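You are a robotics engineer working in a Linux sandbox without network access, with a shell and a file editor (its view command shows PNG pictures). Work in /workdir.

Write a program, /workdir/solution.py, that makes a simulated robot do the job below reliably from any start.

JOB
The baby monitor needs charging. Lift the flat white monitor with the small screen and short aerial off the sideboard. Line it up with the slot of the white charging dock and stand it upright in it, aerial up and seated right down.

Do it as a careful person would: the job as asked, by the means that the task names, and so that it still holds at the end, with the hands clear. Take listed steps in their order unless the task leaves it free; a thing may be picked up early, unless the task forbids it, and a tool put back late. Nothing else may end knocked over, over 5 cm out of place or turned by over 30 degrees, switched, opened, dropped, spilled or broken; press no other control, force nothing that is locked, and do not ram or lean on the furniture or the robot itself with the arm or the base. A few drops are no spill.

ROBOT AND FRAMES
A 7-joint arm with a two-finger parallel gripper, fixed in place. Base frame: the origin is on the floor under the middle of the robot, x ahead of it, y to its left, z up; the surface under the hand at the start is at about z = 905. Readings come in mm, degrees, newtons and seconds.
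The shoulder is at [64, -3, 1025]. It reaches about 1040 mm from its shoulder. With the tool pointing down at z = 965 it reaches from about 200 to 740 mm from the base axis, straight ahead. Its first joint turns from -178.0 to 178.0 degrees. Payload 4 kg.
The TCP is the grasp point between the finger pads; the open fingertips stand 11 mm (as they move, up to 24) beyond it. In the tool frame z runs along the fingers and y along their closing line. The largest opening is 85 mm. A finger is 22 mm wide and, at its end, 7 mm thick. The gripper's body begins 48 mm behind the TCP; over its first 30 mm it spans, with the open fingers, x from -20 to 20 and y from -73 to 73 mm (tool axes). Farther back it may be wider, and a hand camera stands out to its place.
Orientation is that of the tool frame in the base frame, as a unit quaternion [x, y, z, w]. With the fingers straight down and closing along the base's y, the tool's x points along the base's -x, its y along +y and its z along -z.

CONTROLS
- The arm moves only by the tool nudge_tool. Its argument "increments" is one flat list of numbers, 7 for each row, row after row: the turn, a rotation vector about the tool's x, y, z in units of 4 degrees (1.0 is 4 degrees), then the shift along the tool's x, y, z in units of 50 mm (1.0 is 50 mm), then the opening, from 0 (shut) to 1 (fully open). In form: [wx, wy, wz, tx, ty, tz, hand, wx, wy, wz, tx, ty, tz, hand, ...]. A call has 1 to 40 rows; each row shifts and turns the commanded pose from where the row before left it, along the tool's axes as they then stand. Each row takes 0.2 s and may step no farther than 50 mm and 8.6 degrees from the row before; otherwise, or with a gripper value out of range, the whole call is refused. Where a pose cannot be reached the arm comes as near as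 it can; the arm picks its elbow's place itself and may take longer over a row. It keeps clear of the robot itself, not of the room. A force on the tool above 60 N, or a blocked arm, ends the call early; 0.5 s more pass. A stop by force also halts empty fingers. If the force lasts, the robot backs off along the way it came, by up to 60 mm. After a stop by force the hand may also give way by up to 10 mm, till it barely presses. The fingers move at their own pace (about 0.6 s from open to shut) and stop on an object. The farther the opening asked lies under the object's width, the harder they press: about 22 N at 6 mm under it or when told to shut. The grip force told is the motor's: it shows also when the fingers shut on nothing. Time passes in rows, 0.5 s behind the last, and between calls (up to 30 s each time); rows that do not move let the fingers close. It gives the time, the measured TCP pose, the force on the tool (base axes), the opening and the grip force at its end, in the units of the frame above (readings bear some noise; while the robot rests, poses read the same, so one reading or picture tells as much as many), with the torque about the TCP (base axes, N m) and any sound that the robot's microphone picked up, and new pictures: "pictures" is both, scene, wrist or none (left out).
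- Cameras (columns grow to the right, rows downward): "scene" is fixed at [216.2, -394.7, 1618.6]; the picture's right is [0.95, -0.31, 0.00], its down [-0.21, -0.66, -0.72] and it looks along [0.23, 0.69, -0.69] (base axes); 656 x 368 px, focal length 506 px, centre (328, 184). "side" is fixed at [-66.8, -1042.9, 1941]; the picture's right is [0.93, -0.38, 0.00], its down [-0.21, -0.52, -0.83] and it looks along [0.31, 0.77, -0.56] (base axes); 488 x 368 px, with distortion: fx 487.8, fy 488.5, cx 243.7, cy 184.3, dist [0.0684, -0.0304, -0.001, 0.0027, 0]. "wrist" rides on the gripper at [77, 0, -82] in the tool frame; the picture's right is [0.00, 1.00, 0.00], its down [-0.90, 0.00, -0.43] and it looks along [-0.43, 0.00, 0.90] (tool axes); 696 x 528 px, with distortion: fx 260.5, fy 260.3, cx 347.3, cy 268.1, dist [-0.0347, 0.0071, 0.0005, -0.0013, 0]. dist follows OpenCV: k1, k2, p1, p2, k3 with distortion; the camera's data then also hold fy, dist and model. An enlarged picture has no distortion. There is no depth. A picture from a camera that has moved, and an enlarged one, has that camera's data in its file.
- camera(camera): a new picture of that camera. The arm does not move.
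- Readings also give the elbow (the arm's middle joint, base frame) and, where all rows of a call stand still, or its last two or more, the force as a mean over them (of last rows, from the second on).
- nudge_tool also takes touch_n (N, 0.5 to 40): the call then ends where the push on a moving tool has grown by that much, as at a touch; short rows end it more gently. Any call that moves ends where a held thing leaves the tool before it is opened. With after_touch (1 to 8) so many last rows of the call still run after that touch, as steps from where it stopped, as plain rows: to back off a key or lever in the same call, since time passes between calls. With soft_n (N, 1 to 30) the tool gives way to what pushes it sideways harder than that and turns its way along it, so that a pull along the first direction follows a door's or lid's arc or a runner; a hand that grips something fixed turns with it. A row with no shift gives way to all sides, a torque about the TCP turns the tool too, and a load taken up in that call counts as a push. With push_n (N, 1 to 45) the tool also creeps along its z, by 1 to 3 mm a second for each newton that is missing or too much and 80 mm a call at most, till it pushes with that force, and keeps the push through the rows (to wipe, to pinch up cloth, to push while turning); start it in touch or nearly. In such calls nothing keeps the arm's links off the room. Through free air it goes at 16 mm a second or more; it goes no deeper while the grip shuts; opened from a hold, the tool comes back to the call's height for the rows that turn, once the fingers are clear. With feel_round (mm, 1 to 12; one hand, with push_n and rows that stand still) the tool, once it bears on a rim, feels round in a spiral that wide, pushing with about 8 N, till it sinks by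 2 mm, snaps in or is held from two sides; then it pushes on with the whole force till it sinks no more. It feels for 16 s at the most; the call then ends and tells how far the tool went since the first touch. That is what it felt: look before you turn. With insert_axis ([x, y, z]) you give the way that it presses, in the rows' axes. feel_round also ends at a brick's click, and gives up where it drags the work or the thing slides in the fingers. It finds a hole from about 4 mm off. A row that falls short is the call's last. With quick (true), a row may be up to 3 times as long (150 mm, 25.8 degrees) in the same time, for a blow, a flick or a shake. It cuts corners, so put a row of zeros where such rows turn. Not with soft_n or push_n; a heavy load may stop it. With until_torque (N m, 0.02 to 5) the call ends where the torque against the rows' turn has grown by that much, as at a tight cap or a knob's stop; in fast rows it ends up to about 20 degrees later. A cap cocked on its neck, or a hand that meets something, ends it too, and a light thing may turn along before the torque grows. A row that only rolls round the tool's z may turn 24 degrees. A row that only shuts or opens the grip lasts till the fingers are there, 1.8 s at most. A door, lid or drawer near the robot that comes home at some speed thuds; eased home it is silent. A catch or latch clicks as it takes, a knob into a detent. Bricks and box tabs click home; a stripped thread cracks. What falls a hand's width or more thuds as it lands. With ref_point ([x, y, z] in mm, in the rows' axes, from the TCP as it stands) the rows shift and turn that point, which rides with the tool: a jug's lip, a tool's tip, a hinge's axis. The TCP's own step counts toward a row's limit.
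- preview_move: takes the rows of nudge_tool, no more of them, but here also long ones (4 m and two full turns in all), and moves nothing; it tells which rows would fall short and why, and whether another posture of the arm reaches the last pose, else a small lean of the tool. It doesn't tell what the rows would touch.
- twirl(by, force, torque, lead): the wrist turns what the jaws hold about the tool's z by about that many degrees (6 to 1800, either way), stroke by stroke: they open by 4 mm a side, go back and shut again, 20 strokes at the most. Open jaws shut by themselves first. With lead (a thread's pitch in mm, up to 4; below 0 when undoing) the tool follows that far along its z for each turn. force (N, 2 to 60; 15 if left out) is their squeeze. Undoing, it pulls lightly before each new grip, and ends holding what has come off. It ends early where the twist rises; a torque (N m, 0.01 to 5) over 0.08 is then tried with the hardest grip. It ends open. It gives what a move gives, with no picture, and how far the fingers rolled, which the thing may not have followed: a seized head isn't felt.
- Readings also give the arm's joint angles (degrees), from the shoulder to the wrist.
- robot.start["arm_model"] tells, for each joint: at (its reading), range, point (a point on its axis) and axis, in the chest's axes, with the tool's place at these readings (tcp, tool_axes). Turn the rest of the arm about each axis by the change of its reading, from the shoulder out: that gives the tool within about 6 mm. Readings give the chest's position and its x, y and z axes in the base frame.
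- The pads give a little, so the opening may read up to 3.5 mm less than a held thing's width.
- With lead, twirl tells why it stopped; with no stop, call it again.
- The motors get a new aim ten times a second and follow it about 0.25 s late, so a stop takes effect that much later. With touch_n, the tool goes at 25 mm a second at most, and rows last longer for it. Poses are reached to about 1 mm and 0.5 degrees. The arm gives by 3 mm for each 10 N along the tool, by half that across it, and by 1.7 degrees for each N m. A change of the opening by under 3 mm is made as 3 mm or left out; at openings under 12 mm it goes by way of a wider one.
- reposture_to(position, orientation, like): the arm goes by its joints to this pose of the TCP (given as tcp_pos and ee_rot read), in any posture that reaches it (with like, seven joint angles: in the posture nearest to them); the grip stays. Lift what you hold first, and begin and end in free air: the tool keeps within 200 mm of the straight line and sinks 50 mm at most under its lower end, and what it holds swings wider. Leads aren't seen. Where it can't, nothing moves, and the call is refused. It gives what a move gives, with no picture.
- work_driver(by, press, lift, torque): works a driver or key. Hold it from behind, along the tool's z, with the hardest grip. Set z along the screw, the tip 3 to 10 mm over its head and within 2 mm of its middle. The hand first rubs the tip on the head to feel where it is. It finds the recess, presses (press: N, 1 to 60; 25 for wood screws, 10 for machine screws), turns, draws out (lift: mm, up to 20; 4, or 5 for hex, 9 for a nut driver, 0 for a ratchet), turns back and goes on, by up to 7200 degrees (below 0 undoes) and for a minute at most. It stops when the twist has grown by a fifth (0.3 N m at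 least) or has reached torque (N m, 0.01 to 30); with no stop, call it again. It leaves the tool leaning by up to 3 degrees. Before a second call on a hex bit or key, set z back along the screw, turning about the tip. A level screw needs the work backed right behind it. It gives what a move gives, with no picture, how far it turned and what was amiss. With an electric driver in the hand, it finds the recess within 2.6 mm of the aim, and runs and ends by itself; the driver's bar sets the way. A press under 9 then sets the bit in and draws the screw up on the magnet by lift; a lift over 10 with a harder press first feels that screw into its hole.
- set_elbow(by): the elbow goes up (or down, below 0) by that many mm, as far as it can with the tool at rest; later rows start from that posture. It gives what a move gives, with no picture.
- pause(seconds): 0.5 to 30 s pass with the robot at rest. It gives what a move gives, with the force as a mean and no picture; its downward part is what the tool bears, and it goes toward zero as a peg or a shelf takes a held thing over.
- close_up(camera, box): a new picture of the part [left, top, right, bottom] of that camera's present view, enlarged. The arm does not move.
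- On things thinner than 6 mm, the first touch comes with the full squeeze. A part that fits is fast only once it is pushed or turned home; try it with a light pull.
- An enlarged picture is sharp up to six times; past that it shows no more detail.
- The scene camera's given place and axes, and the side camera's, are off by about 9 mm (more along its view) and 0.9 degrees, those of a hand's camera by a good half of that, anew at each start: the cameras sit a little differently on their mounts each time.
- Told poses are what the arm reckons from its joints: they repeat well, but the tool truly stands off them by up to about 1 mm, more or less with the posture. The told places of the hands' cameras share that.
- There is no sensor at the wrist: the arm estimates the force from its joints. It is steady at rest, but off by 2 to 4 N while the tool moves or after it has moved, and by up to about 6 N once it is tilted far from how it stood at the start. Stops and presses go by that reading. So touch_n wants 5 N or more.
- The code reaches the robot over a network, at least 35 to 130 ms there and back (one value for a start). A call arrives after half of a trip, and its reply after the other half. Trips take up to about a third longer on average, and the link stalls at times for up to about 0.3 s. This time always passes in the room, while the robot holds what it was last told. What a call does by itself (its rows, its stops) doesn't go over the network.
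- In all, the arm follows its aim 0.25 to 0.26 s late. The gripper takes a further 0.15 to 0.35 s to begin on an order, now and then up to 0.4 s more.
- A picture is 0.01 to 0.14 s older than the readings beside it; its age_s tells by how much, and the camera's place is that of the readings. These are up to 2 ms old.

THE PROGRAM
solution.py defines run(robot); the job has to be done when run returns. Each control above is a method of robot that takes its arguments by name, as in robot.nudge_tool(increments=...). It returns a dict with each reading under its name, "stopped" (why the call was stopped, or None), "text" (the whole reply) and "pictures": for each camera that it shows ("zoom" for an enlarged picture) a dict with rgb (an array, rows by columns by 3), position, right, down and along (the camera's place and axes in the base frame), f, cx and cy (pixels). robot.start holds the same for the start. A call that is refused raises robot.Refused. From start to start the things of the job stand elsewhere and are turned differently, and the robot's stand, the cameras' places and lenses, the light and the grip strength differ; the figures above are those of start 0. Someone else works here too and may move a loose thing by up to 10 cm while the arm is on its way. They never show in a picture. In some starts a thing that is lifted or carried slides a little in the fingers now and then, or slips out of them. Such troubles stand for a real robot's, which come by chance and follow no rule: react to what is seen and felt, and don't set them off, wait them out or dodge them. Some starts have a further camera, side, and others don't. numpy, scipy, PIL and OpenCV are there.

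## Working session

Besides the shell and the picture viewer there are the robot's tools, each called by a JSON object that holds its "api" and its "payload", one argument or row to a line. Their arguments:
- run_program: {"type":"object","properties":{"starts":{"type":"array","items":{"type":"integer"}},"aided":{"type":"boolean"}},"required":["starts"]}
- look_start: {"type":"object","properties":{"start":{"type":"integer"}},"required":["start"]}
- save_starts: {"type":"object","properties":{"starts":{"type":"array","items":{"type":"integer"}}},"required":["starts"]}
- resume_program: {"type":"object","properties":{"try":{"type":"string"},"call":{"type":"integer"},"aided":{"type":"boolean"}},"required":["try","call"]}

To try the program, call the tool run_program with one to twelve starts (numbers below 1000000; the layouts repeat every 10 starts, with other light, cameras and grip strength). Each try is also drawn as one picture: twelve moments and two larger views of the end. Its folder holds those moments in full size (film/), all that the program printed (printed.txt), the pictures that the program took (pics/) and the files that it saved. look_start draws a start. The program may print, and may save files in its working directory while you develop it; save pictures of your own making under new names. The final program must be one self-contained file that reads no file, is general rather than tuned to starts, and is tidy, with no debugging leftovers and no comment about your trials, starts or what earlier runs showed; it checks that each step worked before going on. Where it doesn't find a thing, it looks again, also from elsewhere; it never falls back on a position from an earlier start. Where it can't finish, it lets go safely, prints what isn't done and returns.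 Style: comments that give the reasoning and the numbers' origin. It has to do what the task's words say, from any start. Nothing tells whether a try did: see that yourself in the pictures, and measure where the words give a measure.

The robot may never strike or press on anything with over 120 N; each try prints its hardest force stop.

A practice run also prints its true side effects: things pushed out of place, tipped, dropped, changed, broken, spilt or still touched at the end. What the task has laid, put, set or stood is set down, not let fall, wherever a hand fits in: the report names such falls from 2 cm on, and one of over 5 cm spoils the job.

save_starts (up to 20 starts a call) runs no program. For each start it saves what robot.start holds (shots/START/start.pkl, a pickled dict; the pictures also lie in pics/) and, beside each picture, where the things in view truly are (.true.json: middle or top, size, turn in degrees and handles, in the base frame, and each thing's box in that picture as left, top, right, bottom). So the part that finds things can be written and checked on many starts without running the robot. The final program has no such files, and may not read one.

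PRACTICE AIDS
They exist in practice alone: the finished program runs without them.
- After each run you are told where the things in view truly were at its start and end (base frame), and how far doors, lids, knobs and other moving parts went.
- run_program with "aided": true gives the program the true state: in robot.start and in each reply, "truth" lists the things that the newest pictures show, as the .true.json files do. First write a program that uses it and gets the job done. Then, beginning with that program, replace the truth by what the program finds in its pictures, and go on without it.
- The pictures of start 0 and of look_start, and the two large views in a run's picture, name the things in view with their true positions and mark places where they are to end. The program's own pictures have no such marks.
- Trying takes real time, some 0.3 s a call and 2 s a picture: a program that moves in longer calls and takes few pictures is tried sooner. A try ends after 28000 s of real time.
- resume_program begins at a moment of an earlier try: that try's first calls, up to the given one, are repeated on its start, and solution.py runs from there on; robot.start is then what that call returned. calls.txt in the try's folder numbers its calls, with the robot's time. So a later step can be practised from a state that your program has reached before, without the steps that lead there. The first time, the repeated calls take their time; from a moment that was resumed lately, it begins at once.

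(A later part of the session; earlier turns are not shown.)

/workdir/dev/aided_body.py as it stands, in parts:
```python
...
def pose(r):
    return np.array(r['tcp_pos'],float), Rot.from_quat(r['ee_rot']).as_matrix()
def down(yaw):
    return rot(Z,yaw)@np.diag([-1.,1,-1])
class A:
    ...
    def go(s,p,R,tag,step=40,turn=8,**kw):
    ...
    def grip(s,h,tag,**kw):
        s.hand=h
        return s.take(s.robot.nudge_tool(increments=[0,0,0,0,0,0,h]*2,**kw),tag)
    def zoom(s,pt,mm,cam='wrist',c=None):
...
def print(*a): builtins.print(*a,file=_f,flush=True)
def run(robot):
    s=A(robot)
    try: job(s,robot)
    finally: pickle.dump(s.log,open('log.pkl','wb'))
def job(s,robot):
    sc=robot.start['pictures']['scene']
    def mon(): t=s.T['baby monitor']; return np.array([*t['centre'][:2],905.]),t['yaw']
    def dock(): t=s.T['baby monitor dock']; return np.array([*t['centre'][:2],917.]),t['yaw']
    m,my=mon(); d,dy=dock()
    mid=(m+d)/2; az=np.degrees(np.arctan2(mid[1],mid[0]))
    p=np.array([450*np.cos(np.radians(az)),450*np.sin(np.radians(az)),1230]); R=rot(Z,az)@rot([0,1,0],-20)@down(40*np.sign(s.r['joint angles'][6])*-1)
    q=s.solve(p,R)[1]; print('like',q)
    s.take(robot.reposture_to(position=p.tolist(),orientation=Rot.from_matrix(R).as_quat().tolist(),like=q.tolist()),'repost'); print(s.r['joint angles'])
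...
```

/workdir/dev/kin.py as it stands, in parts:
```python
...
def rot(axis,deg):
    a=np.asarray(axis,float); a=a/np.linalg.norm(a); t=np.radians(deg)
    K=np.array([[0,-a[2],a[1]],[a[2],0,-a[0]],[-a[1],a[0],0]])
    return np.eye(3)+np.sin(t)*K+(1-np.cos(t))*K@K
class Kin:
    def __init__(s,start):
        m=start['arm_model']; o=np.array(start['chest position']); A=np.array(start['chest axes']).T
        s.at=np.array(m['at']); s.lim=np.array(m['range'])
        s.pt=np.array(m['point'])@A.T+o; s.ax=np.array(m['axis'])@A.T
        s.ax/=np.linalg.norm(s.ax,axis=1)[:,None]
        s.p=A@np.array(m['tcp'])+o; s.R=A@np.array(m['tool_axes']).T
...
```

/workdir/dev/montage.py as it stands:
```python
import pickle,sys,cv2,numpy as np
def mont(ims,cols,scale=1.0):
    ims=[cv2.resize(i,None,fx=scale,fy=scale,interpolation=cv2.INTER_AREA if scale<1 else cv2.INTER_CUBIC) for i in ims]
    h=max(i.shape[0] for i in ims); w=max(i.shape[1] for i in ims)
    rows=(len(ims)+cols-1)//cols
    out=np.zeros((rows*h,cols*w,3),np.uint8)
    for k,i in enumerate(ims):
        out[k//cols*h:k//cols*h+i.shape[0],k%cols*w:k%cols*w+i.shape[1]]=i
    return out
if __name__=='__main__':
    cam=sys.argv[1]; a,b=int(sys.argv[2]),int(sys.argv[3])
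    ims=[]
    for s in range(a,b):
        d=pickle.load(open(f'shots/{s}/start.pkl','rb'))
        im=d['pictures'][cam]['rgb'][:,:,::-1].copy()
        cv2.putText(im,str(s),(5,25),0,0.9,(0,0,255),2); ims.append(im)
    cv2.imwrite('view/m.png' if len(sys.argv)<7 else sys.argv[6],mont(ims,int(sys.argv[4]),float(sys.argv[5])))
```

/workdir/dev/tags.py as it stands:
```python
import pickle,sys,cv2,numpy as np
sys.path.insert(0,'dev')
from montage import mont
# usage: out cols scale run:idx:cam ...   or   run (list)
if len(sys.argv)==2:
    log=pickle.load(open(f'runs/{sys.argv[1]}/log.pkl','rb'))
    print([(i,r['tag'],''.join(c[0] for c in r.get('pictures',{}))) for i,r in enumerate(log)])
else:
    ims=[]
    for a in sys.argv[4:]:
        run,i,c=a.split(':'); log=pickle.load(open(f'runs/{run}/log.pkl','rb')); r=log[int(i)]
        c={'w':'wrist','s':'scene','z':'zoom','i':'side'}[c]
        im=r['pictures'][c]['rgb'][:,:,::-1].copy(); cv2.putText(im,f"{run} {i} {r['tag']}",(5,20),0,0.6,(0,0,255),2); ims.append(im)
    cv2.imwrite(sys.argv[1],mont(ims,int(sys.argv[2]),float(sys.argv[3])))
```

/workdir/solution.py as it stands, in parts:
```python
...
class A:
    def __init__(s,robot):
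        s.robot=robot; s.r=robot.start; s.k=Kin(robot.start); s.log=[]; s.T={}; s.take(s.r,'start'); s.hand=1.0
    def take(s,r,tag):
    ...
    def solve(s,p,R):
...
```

View /workdir/view/a.png

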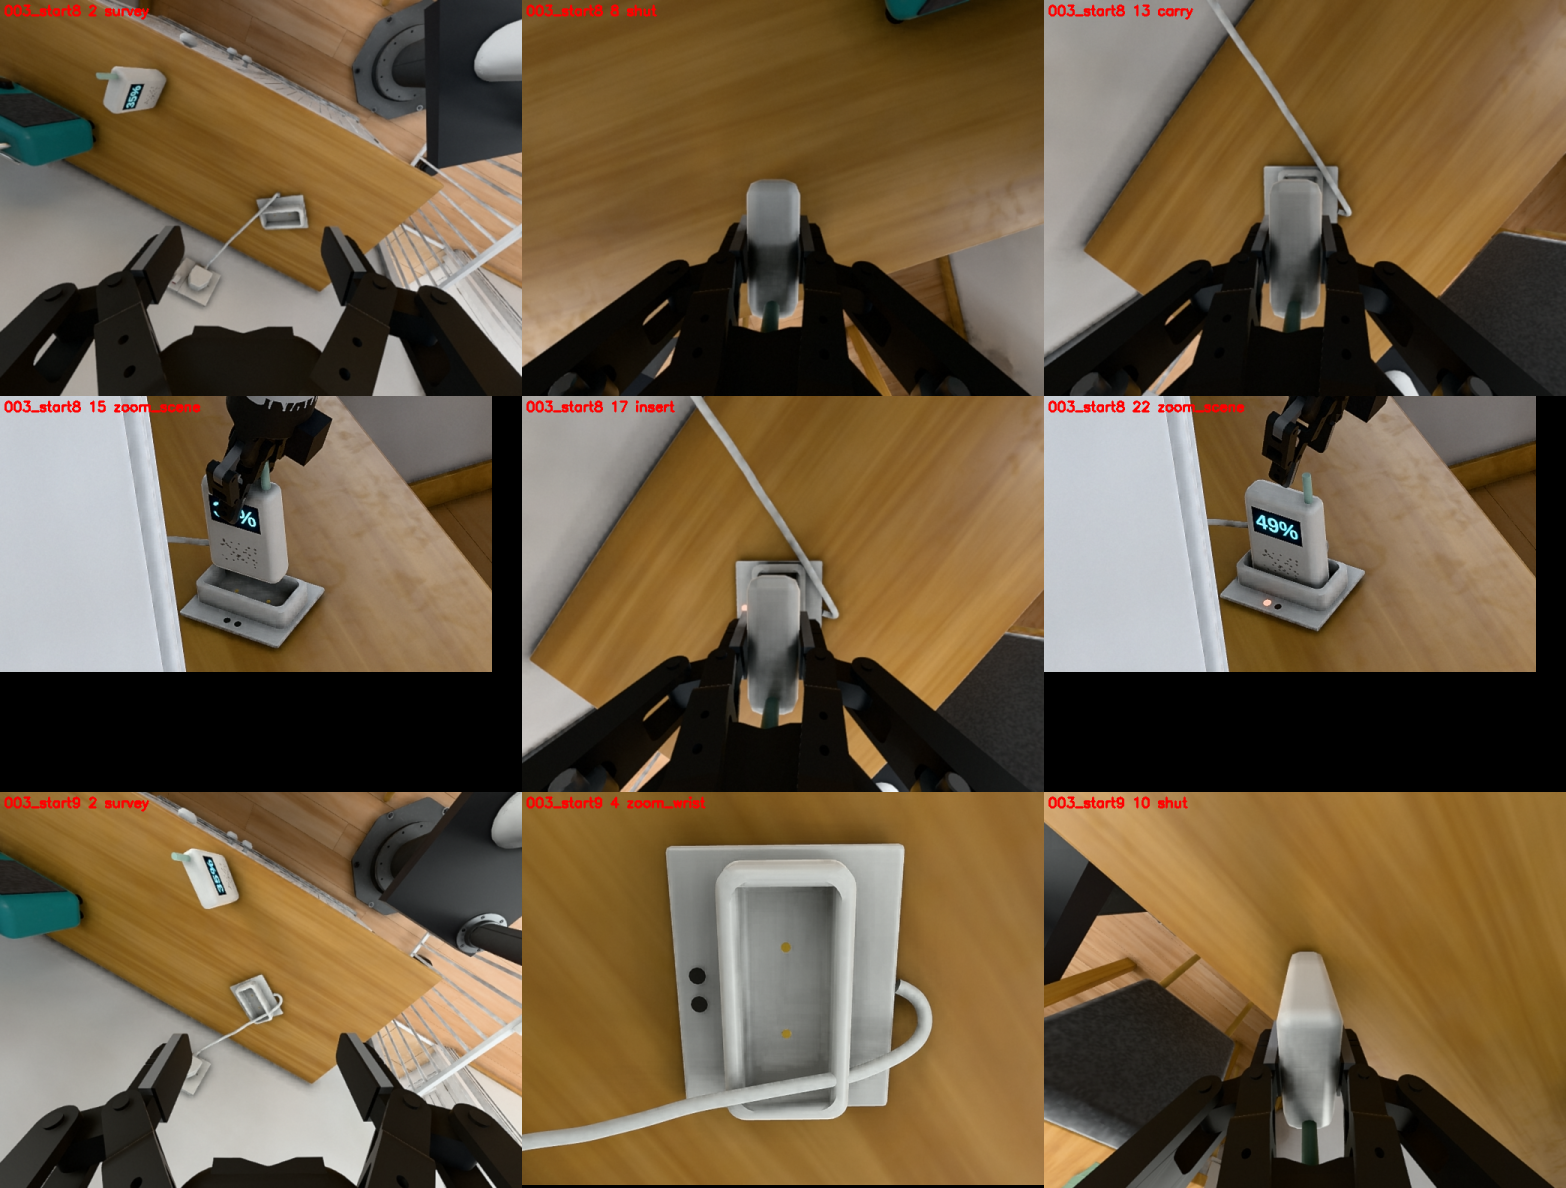

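```bash
cd /workdir && python3 dev/tags.py view/b.png 3 0.65 004_start19:6:z 004_start19:8:z 004_start19:21:z 004_start19:23:w 004_start19:24:z 004_start19:16:w 004_start0:17:w 004_start0:19:z 004_start0:22:z; cat runs/004_start19/out.txt | grep -E "^(hover|insert|carry)" | cut -c1-130
```

```text
carry     t=32.7 p=[307.3, 522.8, 1049.0] F=[0.0, -1.9, 0.1] M=[-0.02, -0.2, -0.17] w=75.8 g=26.1 stop=None ([308.0, 522.0, 1021.0
hover     t=33.8 p=[308.4, 522.9, 1037.3] F=[-0.4, 0.0, 0.4] M=[-0.24, -0.15, -0.12] w=75.8 g=25.7 stop=None ([308.0, 522.0, 1009.
insert    t=35.4 p=[308.8, 522.4, 1034.8] F=[-0.6, -1.6, 1.2] M=[0.04, -0.21, 0.02] w=75.8 g=26.3 stop=stopped in row 5: the force
```

View /workdir/view/b.png

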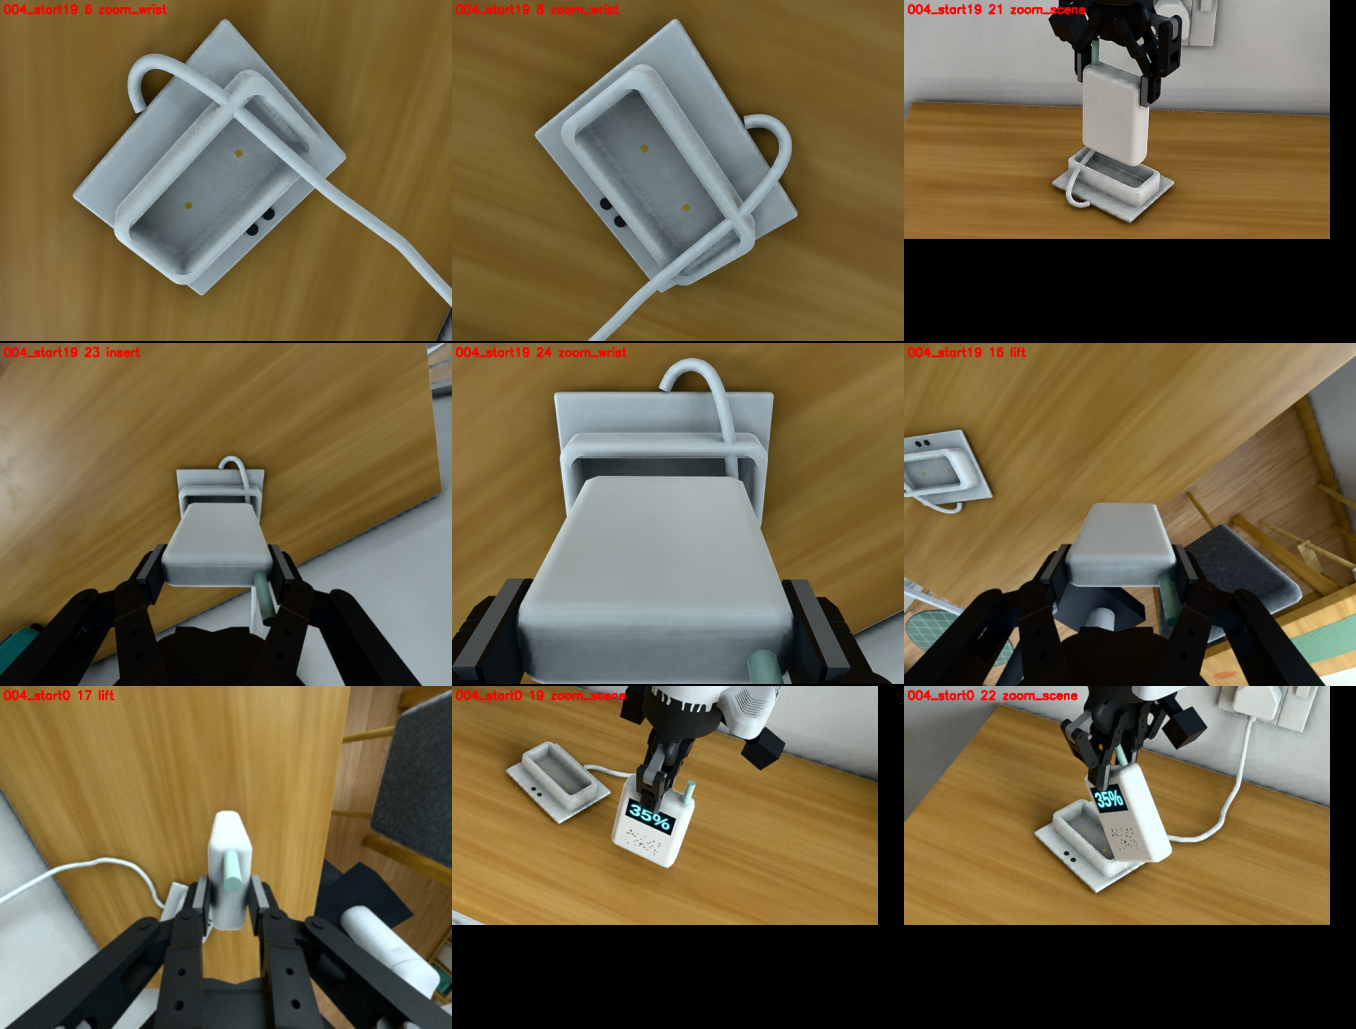

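```bash
cd /workdir && python3 - <<'E'
s=open('dev/aided_body.py').read()
i=s.index('def job(s,robot):')
open('dev/aided_base.py','w').write(s[:i])
E
cat > dev/job_cord.py <<'E'
def job(s,robot):
    sc=robot.start['pictures']['scene']
    def dock(): t=s.T['baby monitor dock']; return np.array([*t['centre'][:2],905.]),t['yaw']
    d,dy=dock()
    D=rot(Z,dy); R=D@down(0)
    p,R0=pose(s.r)
    s.go([p[0],p[1],1150],R0,'up')
    s.hand=0.68
    s.go(d+D@[-5,0,110],R,'over',pictures='wrist'); s.zoom(d,90)
    s.go(d+D@[-5,0,30],R,'down',step=10,touch_n=6,pictures='wrist'); s.zoom(d,120,'scene',sc)
    for x in (30,55):
        s.go(d+D@[x,0,30],R,'sweep',step=5,touch_n=8,pictures='wrist'); s.zoom(d,120,'scene',sc)
        builtins.print(s.r['tcp_pos'],s.r['wrist_force'],s.r['stopped'],dock(),s.T['monitor dock cord'])
    s.go(d+D@[45,0,30],R,'back',step=5)
    s.go(d+D@[45,0,110],R,'up',step=20)
    s.go(d+D@[-5,0,110],R,'over',pictures='wrist'); s.zoom(d,90); s.zoom(d,120,'scene',sc)
    robot.pause(seconds=10)
    s.grip(1,'later',pictures='wrist'); s.zoom(d,90)
    builtins.print(dock(),s.T['monitor dock cord'])
E
cat dev/kin.py dev/aided_base.py dev/job_cord.py > solution.py
```

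```text
(no output)
```

{"api": "run_program", "payload": {
  "starts": [19],
  "aided": true
}}

```text
start 19: the program ran to its end; ended at 31 s after 17 calls; force stops 0; side effects: none; picture: runs/005_start19/film.png
truly, at the start (base frame, mm): baby monitor middle [470.0, 324.0, 972.0], turned -42.0 degrees; baby monitor dock top [308.0, 523.0, 917.0], turned 145.0 degrees; baby monitor dock middle [308.0, 523.0, 920.0], turned 145.0 degrees; monitor dock cord middle [309.0, 585.0, 950.0]
truly, at the end (base frame, mm): baby monitor middle [470.0, 324.0, 972.0], turned -42.0 degrees; baby monitor dock top [281.0, 537.0, 917.0], turned 133.0 degrees; monitor dock cord middle [293.0, 599.0, 950.0]; baby monitor dock middle [281.0, 537.0, 920.0], turned 133.0 degrees; monitor dock plug middle [370.0, 680.0, 1045.0], turned 0.0 degrees; monitor dock socket switch middle [414.0, 689.0, 1065.0], turned to 20.0 degrees (shut 0.0, open 20.0); sideboard drawer middle [650.0, 424.0, 751.0], slid to 0.0 (shut 0.0, open 260.0)
truly, parts that move: monitor dock socket switch turns from 0 (shut) to 20 (open) degrees: 20 at the start, 20 to 20 on the way, 20 at the end; sideboard drawer slides from 0 (shut) to 260 (open) mm: 0 at the start, 0 to 0 on the way, 0 at the end
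[282.7, 540.6, 934.8] [1.2, -0.8, 1.5] None (array([299., 528., 905.]), 138.0) {'name': 'monitor dock cord', 'centre': [304.0, 592.0, 949.0], 'corners': [[262.0, 491.0, 909.0], [370.0, 679.0, 1015.0], [368.0, 680.0, 1001.0], [246.0, 501.0, 916.0]], 'top_z': 1015.0}
[263.4, 554.2, 934.9] [2.6, -3.0, 1.5] None (array([280., 537., 905.]), 132.0) {'name': 'monitor dock cord', 'centre': [291.0, 601.0, 950.0], 'corners': [[239.0, 504.0, 909.0], [370.0, 679.0, 1015.0], [367.0, 680.0, 1001.0], [224.0, 515.0, 916.0]], 'top_z': 1015.0}
(array([281., 537., 905.]), 133.0) {'name': 'monitor dock cord', 'centre': [293.0, 599.0, 950.0], 'corners': [[240.0, 504.0, 909.0], [370.0, 679.0, 1015.0], [368.0, 680.0, 1001.0], [225.0, 514.0, 916.0]], 'top_z': 1015.0}
```

```bash
cd /workdir && R=$(ls runs | tail -1); python3 dev/tags.py $R; python3 - <<E
import pickle,subprocess
log=pickle.load(open('runs/$R/log.pkl','rb'))
a=[f'$R:{i}:z' for i,r in enumerate(log) if r['tag'].startswith('zoom')]
subprocess.run(['python3','dev/tags.py','view/b.png','3','0.6']+a)
E
```

```text
[(0, 'start', 'sws'), (1, 'up', ''), (2, 'over', 'w'), (3, 'zoom_wrist', 'z'), (4, 'down', 'w'), (5, 'zoom_scene', 'z'), (6, 'sweep', 'w'), (7, 'zoom_scene', 'z'), (8, 'sweep', 'w'), (9, 'zoom_scene', 'z'), (10, 'back', ''), (11, 'up', ''), (12, 'over', 'w'), (13, 'zoom_wrist', 'z'), (14, 'zoom_scene', 'z'), (15, 'later', 'w'), (16, 'zoom_wrist', 'z')]
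```

View /workdir/view/b.png

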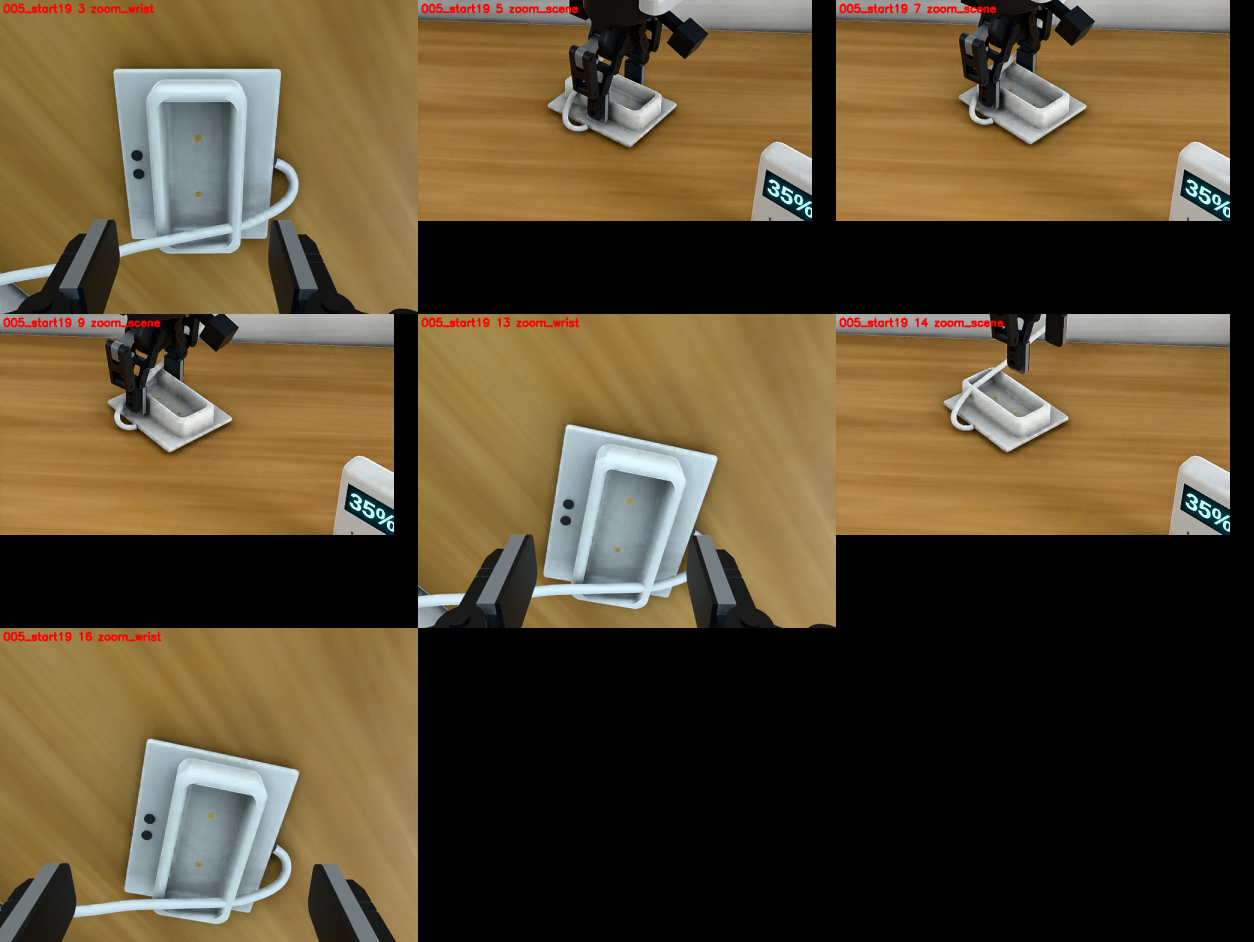

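```bash
cd /workdir && grep -E "^(hover|insert|carry|open)" runs/004_start9/out.txt | cut -c1-110; cat > dev/job_cord.py <<'E'
def job(s,robot):
    sc=robot.start['pictures']['scene']
    def dock(): t=s.T['baby monitor dock']; return np.array([*t['centre'][:2],905.]),t['yaw']
    d,dy=dock()
    D=rot(Z,dy)
    p,R0=pose(s.r)
    s.go([p[0],p[1],1150],R0,'up')
    c=d+D@[28,10,28]
    for yaw,tl in ((180,0),(180,35),(135,35),(-90,25),(-135,35),(-90,0)):
        R=D@rot(Z,yaw)@rot([0,1,0],-tl)@down(0)
        p=c-R@np.array([32,0,75.]); p[2]=max(p[2],985)
        if not s.solve(p,R): builtins.print('no',yaw,tl); continue
        pp,RR=pose(s.r); s.go([pp[0],pp[1],1080],RR,'up'); s.go([p[0],p[1],1080],R,'up')
        s.go(p,R,'view',pictures='wrist'); s.zoom(c,45)
E
cat dev/kin.py dev/aided_base.py dev/job_cord.py > solution.py
```

```text
carry     t=27.1 p=[420.1, 386.6, 1063.6] F=[-0.5, -1.3, 8.2] M=[-0.1, 0.08, -0.02] w=0.0 g=22.8 stop=stopped 
carry     t=43.9 p=[307.3, 522.3, 1051.9] F=[-0.4, -1.7, -1.1] M=[0.19, 0.05, 0.12] w=76.0 g=33.3 stop=None ([
hover     t=45.1 p=[312.7, 520.6, 1045.6] F=[4.3, -4.6, 13.0] M=[-0.02, -0.15, 0.32] w=76.0 g=32.7 stop=None (
insert    t=46.4 p=[313.3, 521.8, 1043.9] F=[0.0, 0.1, -0.9] M=[0.0, 0.08, 0.02] w=76.0 g=33.1 stop=stopped in
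open      t=47.9 p=[313.3, 521.8, 1043.9] F=[0.2, 0.1, 0.4] M=[0.0, 0.1, 0.03] w=85.2 g=0.0 stop=None ([359.0,
```

{"api": "run_program", "payload": {
  "starts": [19],
  "aided": true
}}

```text
start 19: the program ran to its end; ended at 22 s after 21 calls; force stops 0; side effects: none; picture: runs/006_start19/film.png
truly, at the start (base frame, mm): baby monitor middle [470.0, 324.0, 972.0], turned -42.0 degrees; baby monitor dock top [308.0, 523.0, 917.0], turned 145.0 degrees; baby monitor dock middle [308.0, 523.0, 920.0], turned 145.0 degrees; monitor dock cord middle [309.0, 585.0, 950.0]
truly, at the end (base frame, mm): baby monitor middle [470.0, 324.0, 972.0], turned -42.0 degrees; baby monitor dock top [308.0, 523.0, 917.0], turned 145.0 degrees; monitor dock cord middle [309.0, 585.0, 950.0]; baby monitor dock middle [308.0, 523.0, 920.0], turned 145.0 degrees; monitor dock plug middle [370.0, 680.0, 1045.0], turned 0.0 degrees; monitor dock socket switch middle [414.0, 689.0, 1065.0], turned to 20.0 degrees (shut 0.0, open 20.0)
truly, parts that move: monitor dock socket switch turns from 0 (shut) to 20 (open) degrees: 20 at the start, 20 to 20 on the way, 20 at the end; sideboard drawer slides from 0 (shut) to 260 (open) mm: 0 at the start, 0 to 0 on the way, 0 at the end
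no 135 35
```

```bash
cd /workdir && cat > dev/zooms.py <<'E'
import pickle,subprocess,sys,os
R=sys.argv[1] if sys.argv[1]!='last' else sorted(os.listdir('runs'))[-1]
log=pickle.load(open(f'runs/{R}/log.pkl','rb'))
a=[f'{R}:{i}:z' for i,r in enumerate(log) if 'zoom' in r.get('pictures',{})]
subprocess.run(['python3','dev/tags.py','view/b.png',sys.argv[2],sys.argv[3]]+a)
E
python3 dev/zooms.py last 3 0.6
```

```text
(no output)
```

View /workdir/view/b.png

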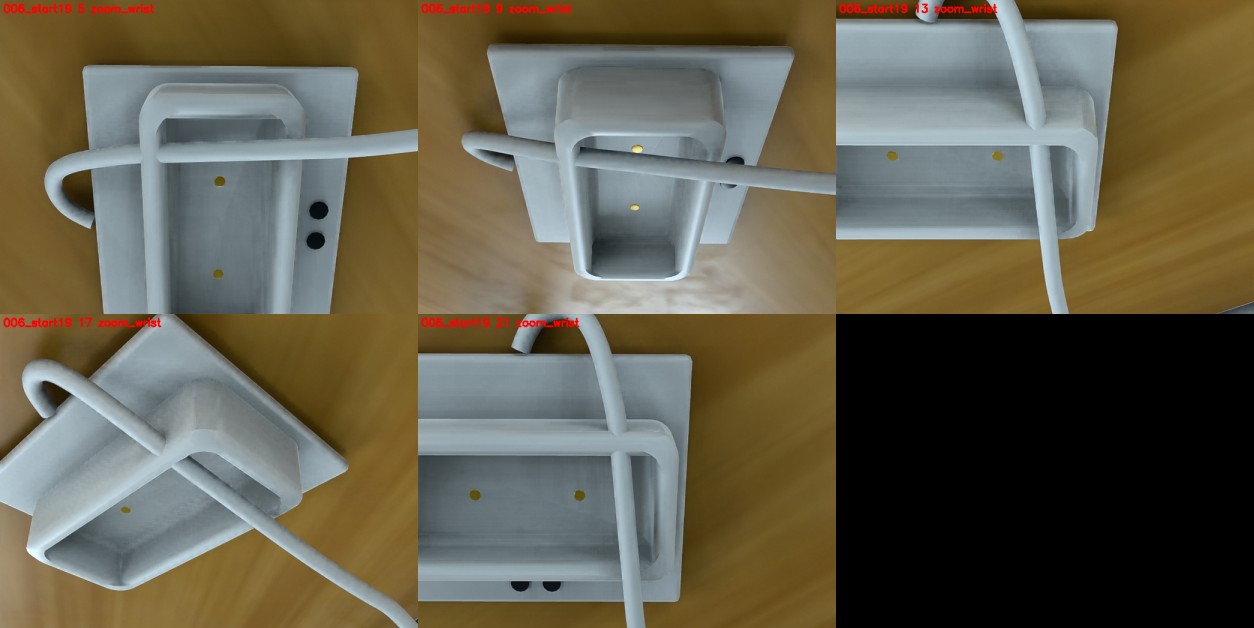

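```bash
cd /workdir && sed -n 20,24p runs/004_start19/calls.txt; python3 - <<'E'
s=open('dev/aided_base.py').read()
s=s.replace("s.k=Kin(robot.start);","s.k=Kin(robot.start if 'arm_model' in robot.start else MODEL);")
import pickle
d=pickle.load(open('shots/0/start.pkl','rb'))
s="MODEL="+repr({k:d[k] for k in ('arm_model','chest position','chest axes')})+"\n"+s
open('dev/aided_base.py','w').write(s)
E
cat > dev/job_cord.py <<'E'
def job(s,robot):
    s.hand=0
    sc=s.take(robot.camera(camera='scene'),'sc')['pictures']['scene']
    d=np.array([308,523,905.]); D=rot(Z,145)
    p,R=pose(s.r)
    s.go(d+D@[-3.5,0,96+40],R,'shift',pictures='wrist')
    for foot in (36,33,30,27,24,21,18,15,12,9,6,3,0):
        s.go(d+D@[-3.5,0,96+foot],R,'dn',step=2,pictures='wrist')
        t=s.T['baby monitor']; k=s.T['baby monitor dock']
        builtins.print(foot,D.T@(pose(s.r)[0]-d)-[0,0,96],'F',D.T@s.r['wrist_force'],'mon',D.T@(np.array(t['centre'])-d),t['tilt'],t['foot_top_z'][0]-905,'dock',k['centre'],k['yaw'])
        if foot%9==0: s.zoom(d+[0,0,30],70)
        if s.r['wrist_force'][2]>32: break
    s.zoom(d+[0,0,30],70); s.zoom(d+[0,0,50],100,'scene',sc)
E
cat dev/kin.py dev/aided_base.py dev/job_cord.py > solution.py
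```

```text
20 32.8 s close_up
21 32.8 s close_up
22 33.8 s nudge_tool
23 35.4 s nudge_tool
24 35.4 s close_up
```

{"api": "resume_program", "payload": {
  "try": "004_start19",
  "call": 19,
  "aided": true
}}

```text
start 19: the program ran to its end; ended at 43 s after 14 calls; force stops 0; side effects: baby monitor is still touched; picture: runs/007_start19/film.png
truly, at the start (base frame, mm): baby monitor middle [470.0, 324.0, 972.0], turned -42.0 degrees; baby monitor dock top [308.0, 523.0, 917.0], turned 145.0 degrees; baby monitor dock middle [308.0, 523.0, 920.0], turned 145.0 degrees; monitor dock cord middle [309.0, 585.0, 950.0]
truly, at the end (base frame, mm): baby monitor middle [312.0, 520.0, 1002.0], turned 145.0 degrees; baby monitor dock top [308.0, 523.0, 917.0], turned 145.0 degrees; monitor dock cord middle [308.0, 586.0, 950.0]; baby monitor dock middle [308.0, 523.0, 920.0], turned 145.0 degrees; monitor dock plug middle [370.0, 680.0, 1045.0], turned 0.0 degrees; monitor dock socket switch middle [414.0, 689.0, 1065.0], turned to 20.0 degrees (shut 0.0, open 20.0); sideboard drawer middle [650.0, 424.0, 751.0], slid to 0.0 (shut 0.0, open 260.0)
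truly, parts that move: monitor dock socket switch turns from 0 (shut) to 20 (open) degrees: 20 at the start, 20 to 20 on the way, 20 at the end; sideboard drawer slides from 0 (shut) to 260 (open) mm: 0 at the start, 0 to 0 on the way, 0 at the end
36 [-3.3  0.6 35.7] F [-0.5  0.3 -0.7] mon [ -4.2   0.7 104. ] 0 36.0 dock [308.0, 523.0, 920.0] 145.0
33 [-4.1 -0.3 33.4] F [-0.8  0.4 -0.4] mon [ -5.    0.2 102. ] 1 33.0 dock [308.0, 523.0, 920.0] 145.0
30 [-3.4 -0.3 31. ] F [-2.1  1.2  1.7] mon [-5.   0.2 99. ] 1 31.0 dock [308.0, 523.0, 920.0] 145.0
27 [-4.8  0.2 29.8] F [-1.9 -0.8  5.3] mon [-5.6  1.  98. ] 0 30.0 dock [308.0, 523.0, 920.0] 145.0
24 [-4.1  0.1 29. ] F [-2.6 -0.6 13.1] mon [-5.   0.2 97. ] 1 29.0 dock [308.0, 523.0, 920.0] 145.0
21 [-3.6  0.1 28.7] F [-2.2  0.2 24.4] mon [-5.   0.2 97. ] 1 29.0 dock [308.0, 523.0, 920.0] 145.0
18 [-3.5 -0.  28.5] F [-0.4 -0.5 38.6] mon [-5.   0.2 97. ] 1 29.0 dock [308.0, 523.0, 920.0] 145.0
```

```bash
cd /workdir && sed -i 's/-3.5,0,96/-0.5,0,96/g' dev/job_cord.py && cat dev/kin.py dev/aided_base.py dev/job_cord.py > solution.py
```

```text
(no output)
```

{"api": "resume_program", "payload": {
  "try": "004_start19",
  "call": 19,
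  "aided": true
}}

```text
start 19: the program ran to its end; ended at 47 s after 18 calls; force stops 0; side effects: baby monitor is still touched; picture: runs/008_start19/film.png
truly, at the start (base frame, mm): baby monitor middle [470.0, 324.0, 972.0], turned -42.0 degrees; baby monitor dock top [308.0, 523.0, 917.0], turned 145.0 degrees; baby monitor dock middle [308.0, 523.0, 920.0], turned 145.0 degrees; monitor dock cord middle [309.0, 585.0, 950.0]
truly, at the end (base frame, mm): baby monitor middle [308.0, 522.0, 994.0], turned 145.0 degrees; baby monitor dock top [307.0, 525.0, 917.0], turned 145.0 degrees; monitor dock cord middle [305.0, 583.0, 953.0]; baby monitor dock middle [307.0, 525.0, 920.0], turned 145.0 degrees; monitor dock plug middle [370.0, 680.0, 1045.0], turned 0.0 degrees; monitor dock socket switch middle [414.0, 689.0, 1065.0], turned to 20.0 degrees (shut 0.0, open 20.0); sideboard drawer middle [650.0, 424.0, 751.0], slid to 0.0 (shut 0.0, open 260.0)
truly, parts that move: monitor dock socket switch turns from 0 (shut) to 20 (open) degrees: 20 at the start, 20 to 20 on the way, 20 at the end; sideboard drawer slides from 0 (shut) to 260 (open) mm: 0 at the start, 0 to 0 on the way, 0 at the end
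36 [-1.   0.5 36.8] F [0.1 1.1 0. ] mon [ -2.    1.1 105. ] 1 37.0 dock [308.0, 523.0, 920.0] 145.0
33 [ 0.5 -0.5 34.4] F [-0.4  1.8  3.5] mon [ -0.8  -0.6 103. ] 1 35.0 dock [308.0, 523.0, 920.0] 145.0
30 [-0.5  0.3 33.2] F [ 0.8 -0.1  8.5] mon [ -1.4   0.2 101. ] 0 34.0 dock [308.0, 523.0, 920.0] 145.0
27 [-1.3 -0.6 31.4] F [-0.   1.6 15.1] mon [ -2.2  -0.3 100. ] 0 32.0 dock [308.0, 523.0, 920.0] 145.0
24 [-1.7  0.5 29.1] F [-1.4  2.1 21.5] mon [-2.   1.1 98. ] 1 30.0 dock [308.0, 523.0, 920.0] 144.0
21 [-3.2 -0.1 24.8] F [-4.2  3.  27.1] mon [-3.4  1.3 95. ] 2 26.0 dock [308.0, 524.0, 920.0] 144.0
18 [-5.4 -1.  19.3] F [-9.6  1.6 28.3] mon [-5.   0.2 93. ] 5 22.0 dock [308.0, 524.0, 920.0] 144.0
15 [-2.8 -1.7 15.1] F [-12.9   0.3  30.5] mon [-2.2 -0.3 91. ] 6 20.0 dock [308.0, 524.0, 920.0] 144.0
12 [-1.3 -0.2 14.4] F [-14.4  -2.6  31. ] mon [ 0.2  1.4 90. ] 6 19.0 dock [307.0, 525.0, 920.0] 145.0
9 [-1.5 -0.7 13.2] F [-13.3  -2.5  38.6] mon [-0.6  0.8 89. ] 7 18.0 dock [307.0, 525.0, 920.0] 145.0
```

```bash
cd /workdir && python3 dev/zooms.py last 3 0.6
```

```text
(no output)
```

View /workdir/view/b.png

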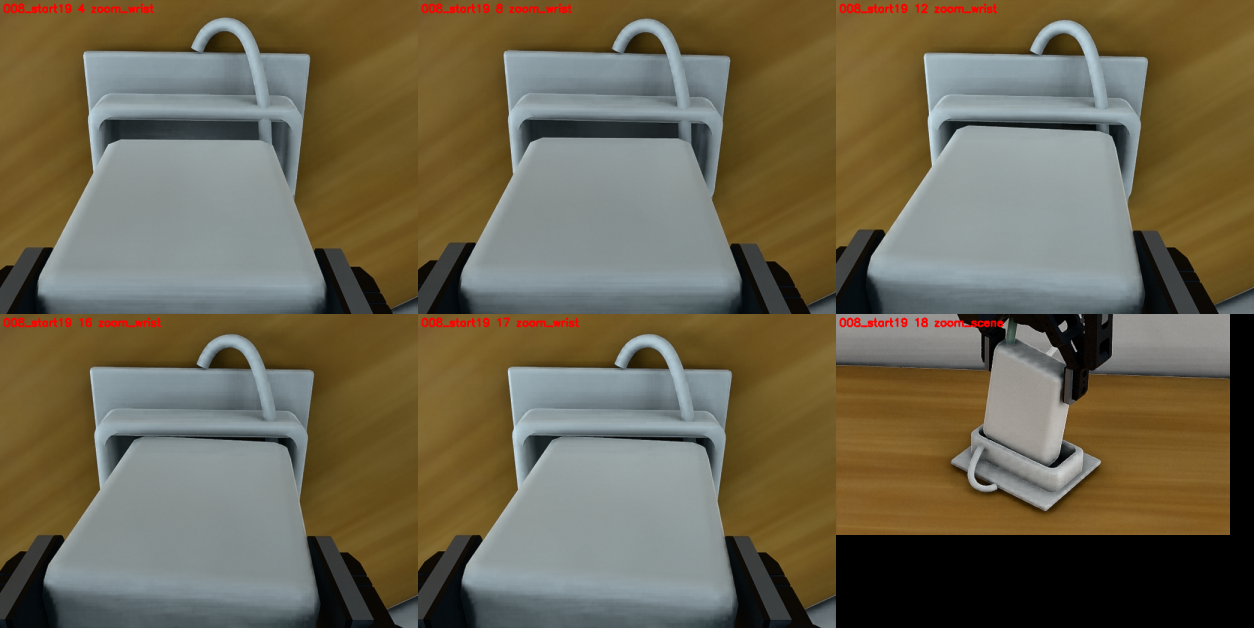

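```bash
cd /workdir && cat > dev/job_cord.py <<'E'
def job(s,robot):
    sc=robot.start['pictures']['scene']
    def dock(): t=s.T['baby monitor dock']; return np.array([*t['centre'][:2],905.]),t['yaw']
    d,dy=dock()
    D=rot(Z,dy); R=D@down(-90)
    p,R0=pose(s.r)
    s.go([p[0],p[1],1150],R0,'up')
    s.hand=36/85
    s.go(d+D@[37,0,100],R,'over',pictures='wrist')
    s.go(d+D@[37,0,100],R,'over')
    s.go(d+D@[37,0,41],R,'down',step=10,touch_n=6,pictures='wrist'); s.zoom(d+D@[30,0,25],45)
    for w in (24,18,12,0):
        s.grip(w/85,'sq'); s.grip(w/85,'sq',pictures='wrist')
        builtins.print(w,s.r['grip_width'],s.r['gripper_force'],s.r['wrist_force'],dock(),s.T['monitor dock cord']['corners'][3]); 
        if w in (18,0): s.zoom(d+D@[30,0,25],45)
    s.grip(30/85,'op',pictures='wrist'); s.zoom(d+D@[30,0,25],45)
    s.go(d+D@[37,0,100],R,'up',step=20)
    s.hand=1
    s.go(d+D@[20,-30,100],R,'over',pictures='wrist'); s.zoom(d+D@[20,0,25],55)
    robot.pause(seconds=10)
    s.go(d+D@[20,-30,100],R,'over',pictures='wrist'); s.zoom(d+D@[20,0,25],55)
    builtins.print(dock(),s.T['monitor dock cord'])
E
cat dev/kin.py dev/aided_base.py dev/job_cord.py > solution.py
```

```text
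(no output)
```

{"api": "run_program", "payload": {
  "starts": [19],
  "aided": true
}}

```text
start 19: the program ran to its end; ended at 41 s after 23 calls; force stops 0; side effects: none; picture: runs/009_start19/film.png
truly, at the start (base frame, mm): baby monitor middle [470.0, 324.0, 972.0], turned -42.0 degrees; baby monitor dock top [308.0, 523.0, 917.0], turned 145.0 degrees; baby monitor dock middle [308.0, 523.0, 920.0], turned 145.0 degrees; monitor dock cord middle [309.0, 585.0, 950.0]
truly, at the end (base frame, mm): baby monitor middle [470.0, 324.0, 972.0], turned -42.0 degrees; baby monitor dock top [313.0, 517.0, 917.0], turned 141.0 degrees; monitor dock cord middle [310.0, 583.0, 951.0]; baby monitor dock middle [313.0, 517.0, 920.0], turned 141.0 degrees; monitor dock plug middle [370.0, 680.0, 1045.0], turned 0.0 degrees; monitor dock socket switch middle [414.0, 689.0, 1065.0], turned to 20.0 degrees (shut 0.0, open 20.0); sideboard drawer middle [650.0, 424.0, 751.0], slid to 0.0 (shut 0.0, open 260.0)
truly, parts that move: monitor dock socket switch turns from 0 (shut) to 20 (open) degrees: 20 at the start, 20 to 20 on the way, 20 at the end; sideboard drawer slides from 0 (shut) to 260 (open) mm: 0 at the start, 0 to 0 on the way, 0 at the end
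24 24.8 0.6 [-0.4, -0.6, 0.9] (array([309., 523., 905.]), 145.0) [260.0, 489.0, 916.0]
18 18.9 2.5 [-1.7, -0.4, 1.6] (array([311., 521., 905.]), 145.0) [262.0, 487.0, 916.0]
12 15.5 10.5 [0.3, -0.1, 0.5] (array([311., 516., 905.]), 139.0) [258.0, 487.0, 917.0]
0 11.8 26.2 [-0.4, -1.3, 0.8] (array([313., 517., 905.]), 142.0) [262.0, 486.0, 917.0]
(array([313., 517., 905.]), 141.0) {'name': 'monitor dock cord', 'centre': [310.0, 583.0, 951.0], 'corners': [[278.0, 478.0, 910.0], [370.0, 679.0, 1015.0], [369.0, 679.0, 1008.0], [262.0, 486.0, 917.0]], 'top_z': 1015.0}
```

```bash
cd /workdir && python3 dev/zooms.py last 3 0.6
```

```text
(no output)
```

View /workdir/view/b.png

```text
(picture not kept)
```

```bash
cd /workdir && cat > dev/job_cord.py <<'E'
def job(s,robot):
    sc=robot.start['pictures']['scene']
    def dock(): t=s.T['baby monitor dock']; return np.array([*t['centre'][:2],905.]),t['yaw']
    d,dy=dock()
    p,R0=pose(s.r)
    s.go([p[0],p[1],1150],R0,'up')
    for k in range(2):
        d,dy=dock(); D=rot(Z,dy); R=D@down(-90)
        s.hand=36/85
        s.go(d+D@[37,4.5,100],R,'over',pictures='wrist')
        s.go(d+D@[37,4.5,100],R,'over')
        s.go(d+D@[37,4.5,41],R,'down',step=10,touch_n=6,pictures='wrist')
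        s.hand=20/85; s.go(d+D@[39,4.5,41],R,'sq'); s.grip(20/85,'sq')
        s.hand=0; s.go(d+D@[44,4.5,41],R,'sq',step=2); s.grip(0,'sq',pictures='wrist')
        builtins.print(s.r['grip_width'],s.r['gripper_force'],s.r['wrist_force'],dock(),s.T['monitor dock cord']['corners'][3]); 
        s.zoom(d+D@[30,0,25],45)
        s.grip(26/85,'op')
        s.go(d+D@[44,4.5,100],R,'up',step=20)
        s.hand=1
        s.go(d+D@[20,-50,100],R,'over',pictures='wrist'); s.zoom(d+D@[20,0,25],45)
    t=s.T['baby monitor']; m=np.array([470,324,905.]); Rm=rot(Z,-42)@down(0)
    s.go(pose(s.r)[0]+[0,0,80],pose(s.r)[1],'up')
    s.go(m+[0,0,180],Rm,'om'); s.go(m+[0,0,180],Rm,'om'); s.go(m+[0,0,84],Rm,'g',step=15,touch_n=8); s.grip(0,'shut',pictures='wrist')
    s.go(m+[0,0,84+55],Rm,'lift',step=15)
    d,dy=dock(); D=rot(Z,dy); R=D@down(0)
    s.go(d+[0,0,84+55],R,'carry',step=15,pictures='wrist')
    s.go(d+D@[-2,0,84+40],R,'shift',pictures='wrist')
    for foot in (36,33,30,27,24,21,18,15,12,9,6,3,0):
        s.go(d+D@[-2,0,84+foot],R,'dn',step=2,pictures='wrist')
        t=s.T['baby monitor']; k=s.T['baby monitor dock']
        builtins.print(foot,D.T@(pose(s.r)[0]-d)-[0,0,84],'F',D.T@s.r['wrist_force'],'mon',D.T@(np.array(t['centre'])-d),t['tilt'],t['foot_top_z'][0]-905,'dock',k['centre'],k['yaw'])
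        if s.r['wrist_force'][2]>25: break
    s.zoom(d+[0,0,50],100,'scene',sc)
    p,R=pose(s.r); s.go(p+[0,0,1],R,'ease')
    s.grip(.6,'open'); s.go(p+[0,0,70],R,'away',pictures='wrist');s.zoom(d+[0,0,50],100,'scene',sc)
E
cat dev/kin.py dev/aided_base.py dev/job_cord.py > solution.py
```

```text
(no output)
```

{"api": "run_program", "payload": {
  "starts": [19],
  "aided": true
}}

```text
start 19: the program ran to its end; ended at 74 s after 51 calls; force stops 0; side effects: none; picture: runs/010_start19/film.png
truly, at the start (base frame, mm): baby monitor middle [470.0, 324.0, 972.0], turned -42.0 degrees; baby monitor dock top [308.0, 523.0, 917.0], turned 145.0 degrees; baby monitor dock middle [308.0, 523.0, 920.0], turned 145.0 degrees; monitor dock cord middle [309.0, 585.0, 950.0]
truly, at the end (base frame, mm): baby monitor middle [305.0, 516.0, 984.0], turned 135.0 degrees; baby monitor dock top [300.0, 518.0, 917.0], turned 133.0 degrees; monitor dock cord middle [302.0, 587.0, 953.0]; baby monitor dock middle [300.0, 518.0, 920.0], turned 133.0 degrees; monitor dock plug middle [370.0, 680.0, 1045.0], turned 0.0 degrees; monitor dock socket switch middle [414.0, 689.0, 1065.0], turned to 20.0 degrees (shut 0.0, open 20.0)
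truly, parts that move: monitor dock socket switch turns from 0 (shut) to 20 (open) degrees: 20 at the start, 20 to 20 on the way, 20 at the end; sideboard drawer slides from 0 (shut) to 260 (open) mm: 0 at the start, 0 to 0 on the way, 0 at the end
18.1 26.1 [2.4, -1.2, 0.8] (array([306., 522., 905.]), 143.0) [256.0, 490.0, 916.0]
17.0 26.1 [0.0, -0.3, -3.1] (array([302., 519., 905.]), 135.0) [247.0, 494.0, 917.0]
36 [-2.8  0.5 37. ] F [-0.4 -0.6 -0.9] mon [ -4.2  -0.  105. ] 1 37.0 dock [301.0, 519.0, 920.0] 135.0
33 [-2.1 -0.7 32.6] F [-0.8  0.3  0.4] mon [ -3.5  -0.7 100. ] 1 33.0 dock [301.0, 519.0, 920.0] 135.0
30 [-1.8  0.6 30.5] F [-1.5 -1.3  1.3] mon [-3.5  0.7 98. ] 0 31.0 dock [301.0, 519.0, 920.0] 135.0
27 [-2.8 -0.4 29.1] F [-1.9  0.8  5.3] mon [-3.5 -0.7 97. ] 1 29.0 dock [301.0, 519.0, 920.0] 135.0
24 [-3.  -0.3 27.9] F [-2.5  0.9 11.5] mon [-4.9 -0.7 96. ] 0 28.0 dock [301.0, 520.0, 920.0] 135.0
21 [-5.  -1.2 24.9] F [-4.2 -1.  16. ] mon [-7.1 -1.4 94. ] 3 24.0 dock [301.0, 520.0, 920.0] 135.0
18 [-0.2  0.2 11.4] F [-3.7 -1.4  6.6] mon [-2.8 -0.  81. ] 2 12.0 dock [298.0, 521.0, 920.0] 135.0
15 [ 1.6  0.5 11.7] F [-0.8 -1.9  0.9] mon [-0.7  0.7 81. ] 2 12.0 dock [294.0, 522.0, 920.0] 135.0
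12 [-1.1  1.6 11.5] F [ 1.6 -0.8  0.7] mon [-3.5  0.7 81. ] 2 12.0 dock [296.0, 519.0, 920.0] 134.0
9 [-3.3 -0.5 10.9] F [1.6 1.2 0.8] mon [-4.9 -0.7 80. ] 1 12.0 dock [299.0, 518.0, 920.0] 134.0
6 [-2.5 -0.4  9.7] F [0.1 0.1 8. ] mon [-4.9 -0.7 79. ] 0 12.0 dock [300.0, 518.0, 920.0] 133.0
3 [-2.8 -0.3  9.6] F [ 0.8  0.4 20.9] mon [-4.9 -0.7 79. ] 0 12.0 dock [300.0, 518.0, 920.0] 133.0
0 [-3.  -0.3  8.9] F [-1.6  2.5 31.5] mon [-4.9 -0.7 79. ] 0 12.0 dock [300.0, 518.0, 920.0] 133.0
```

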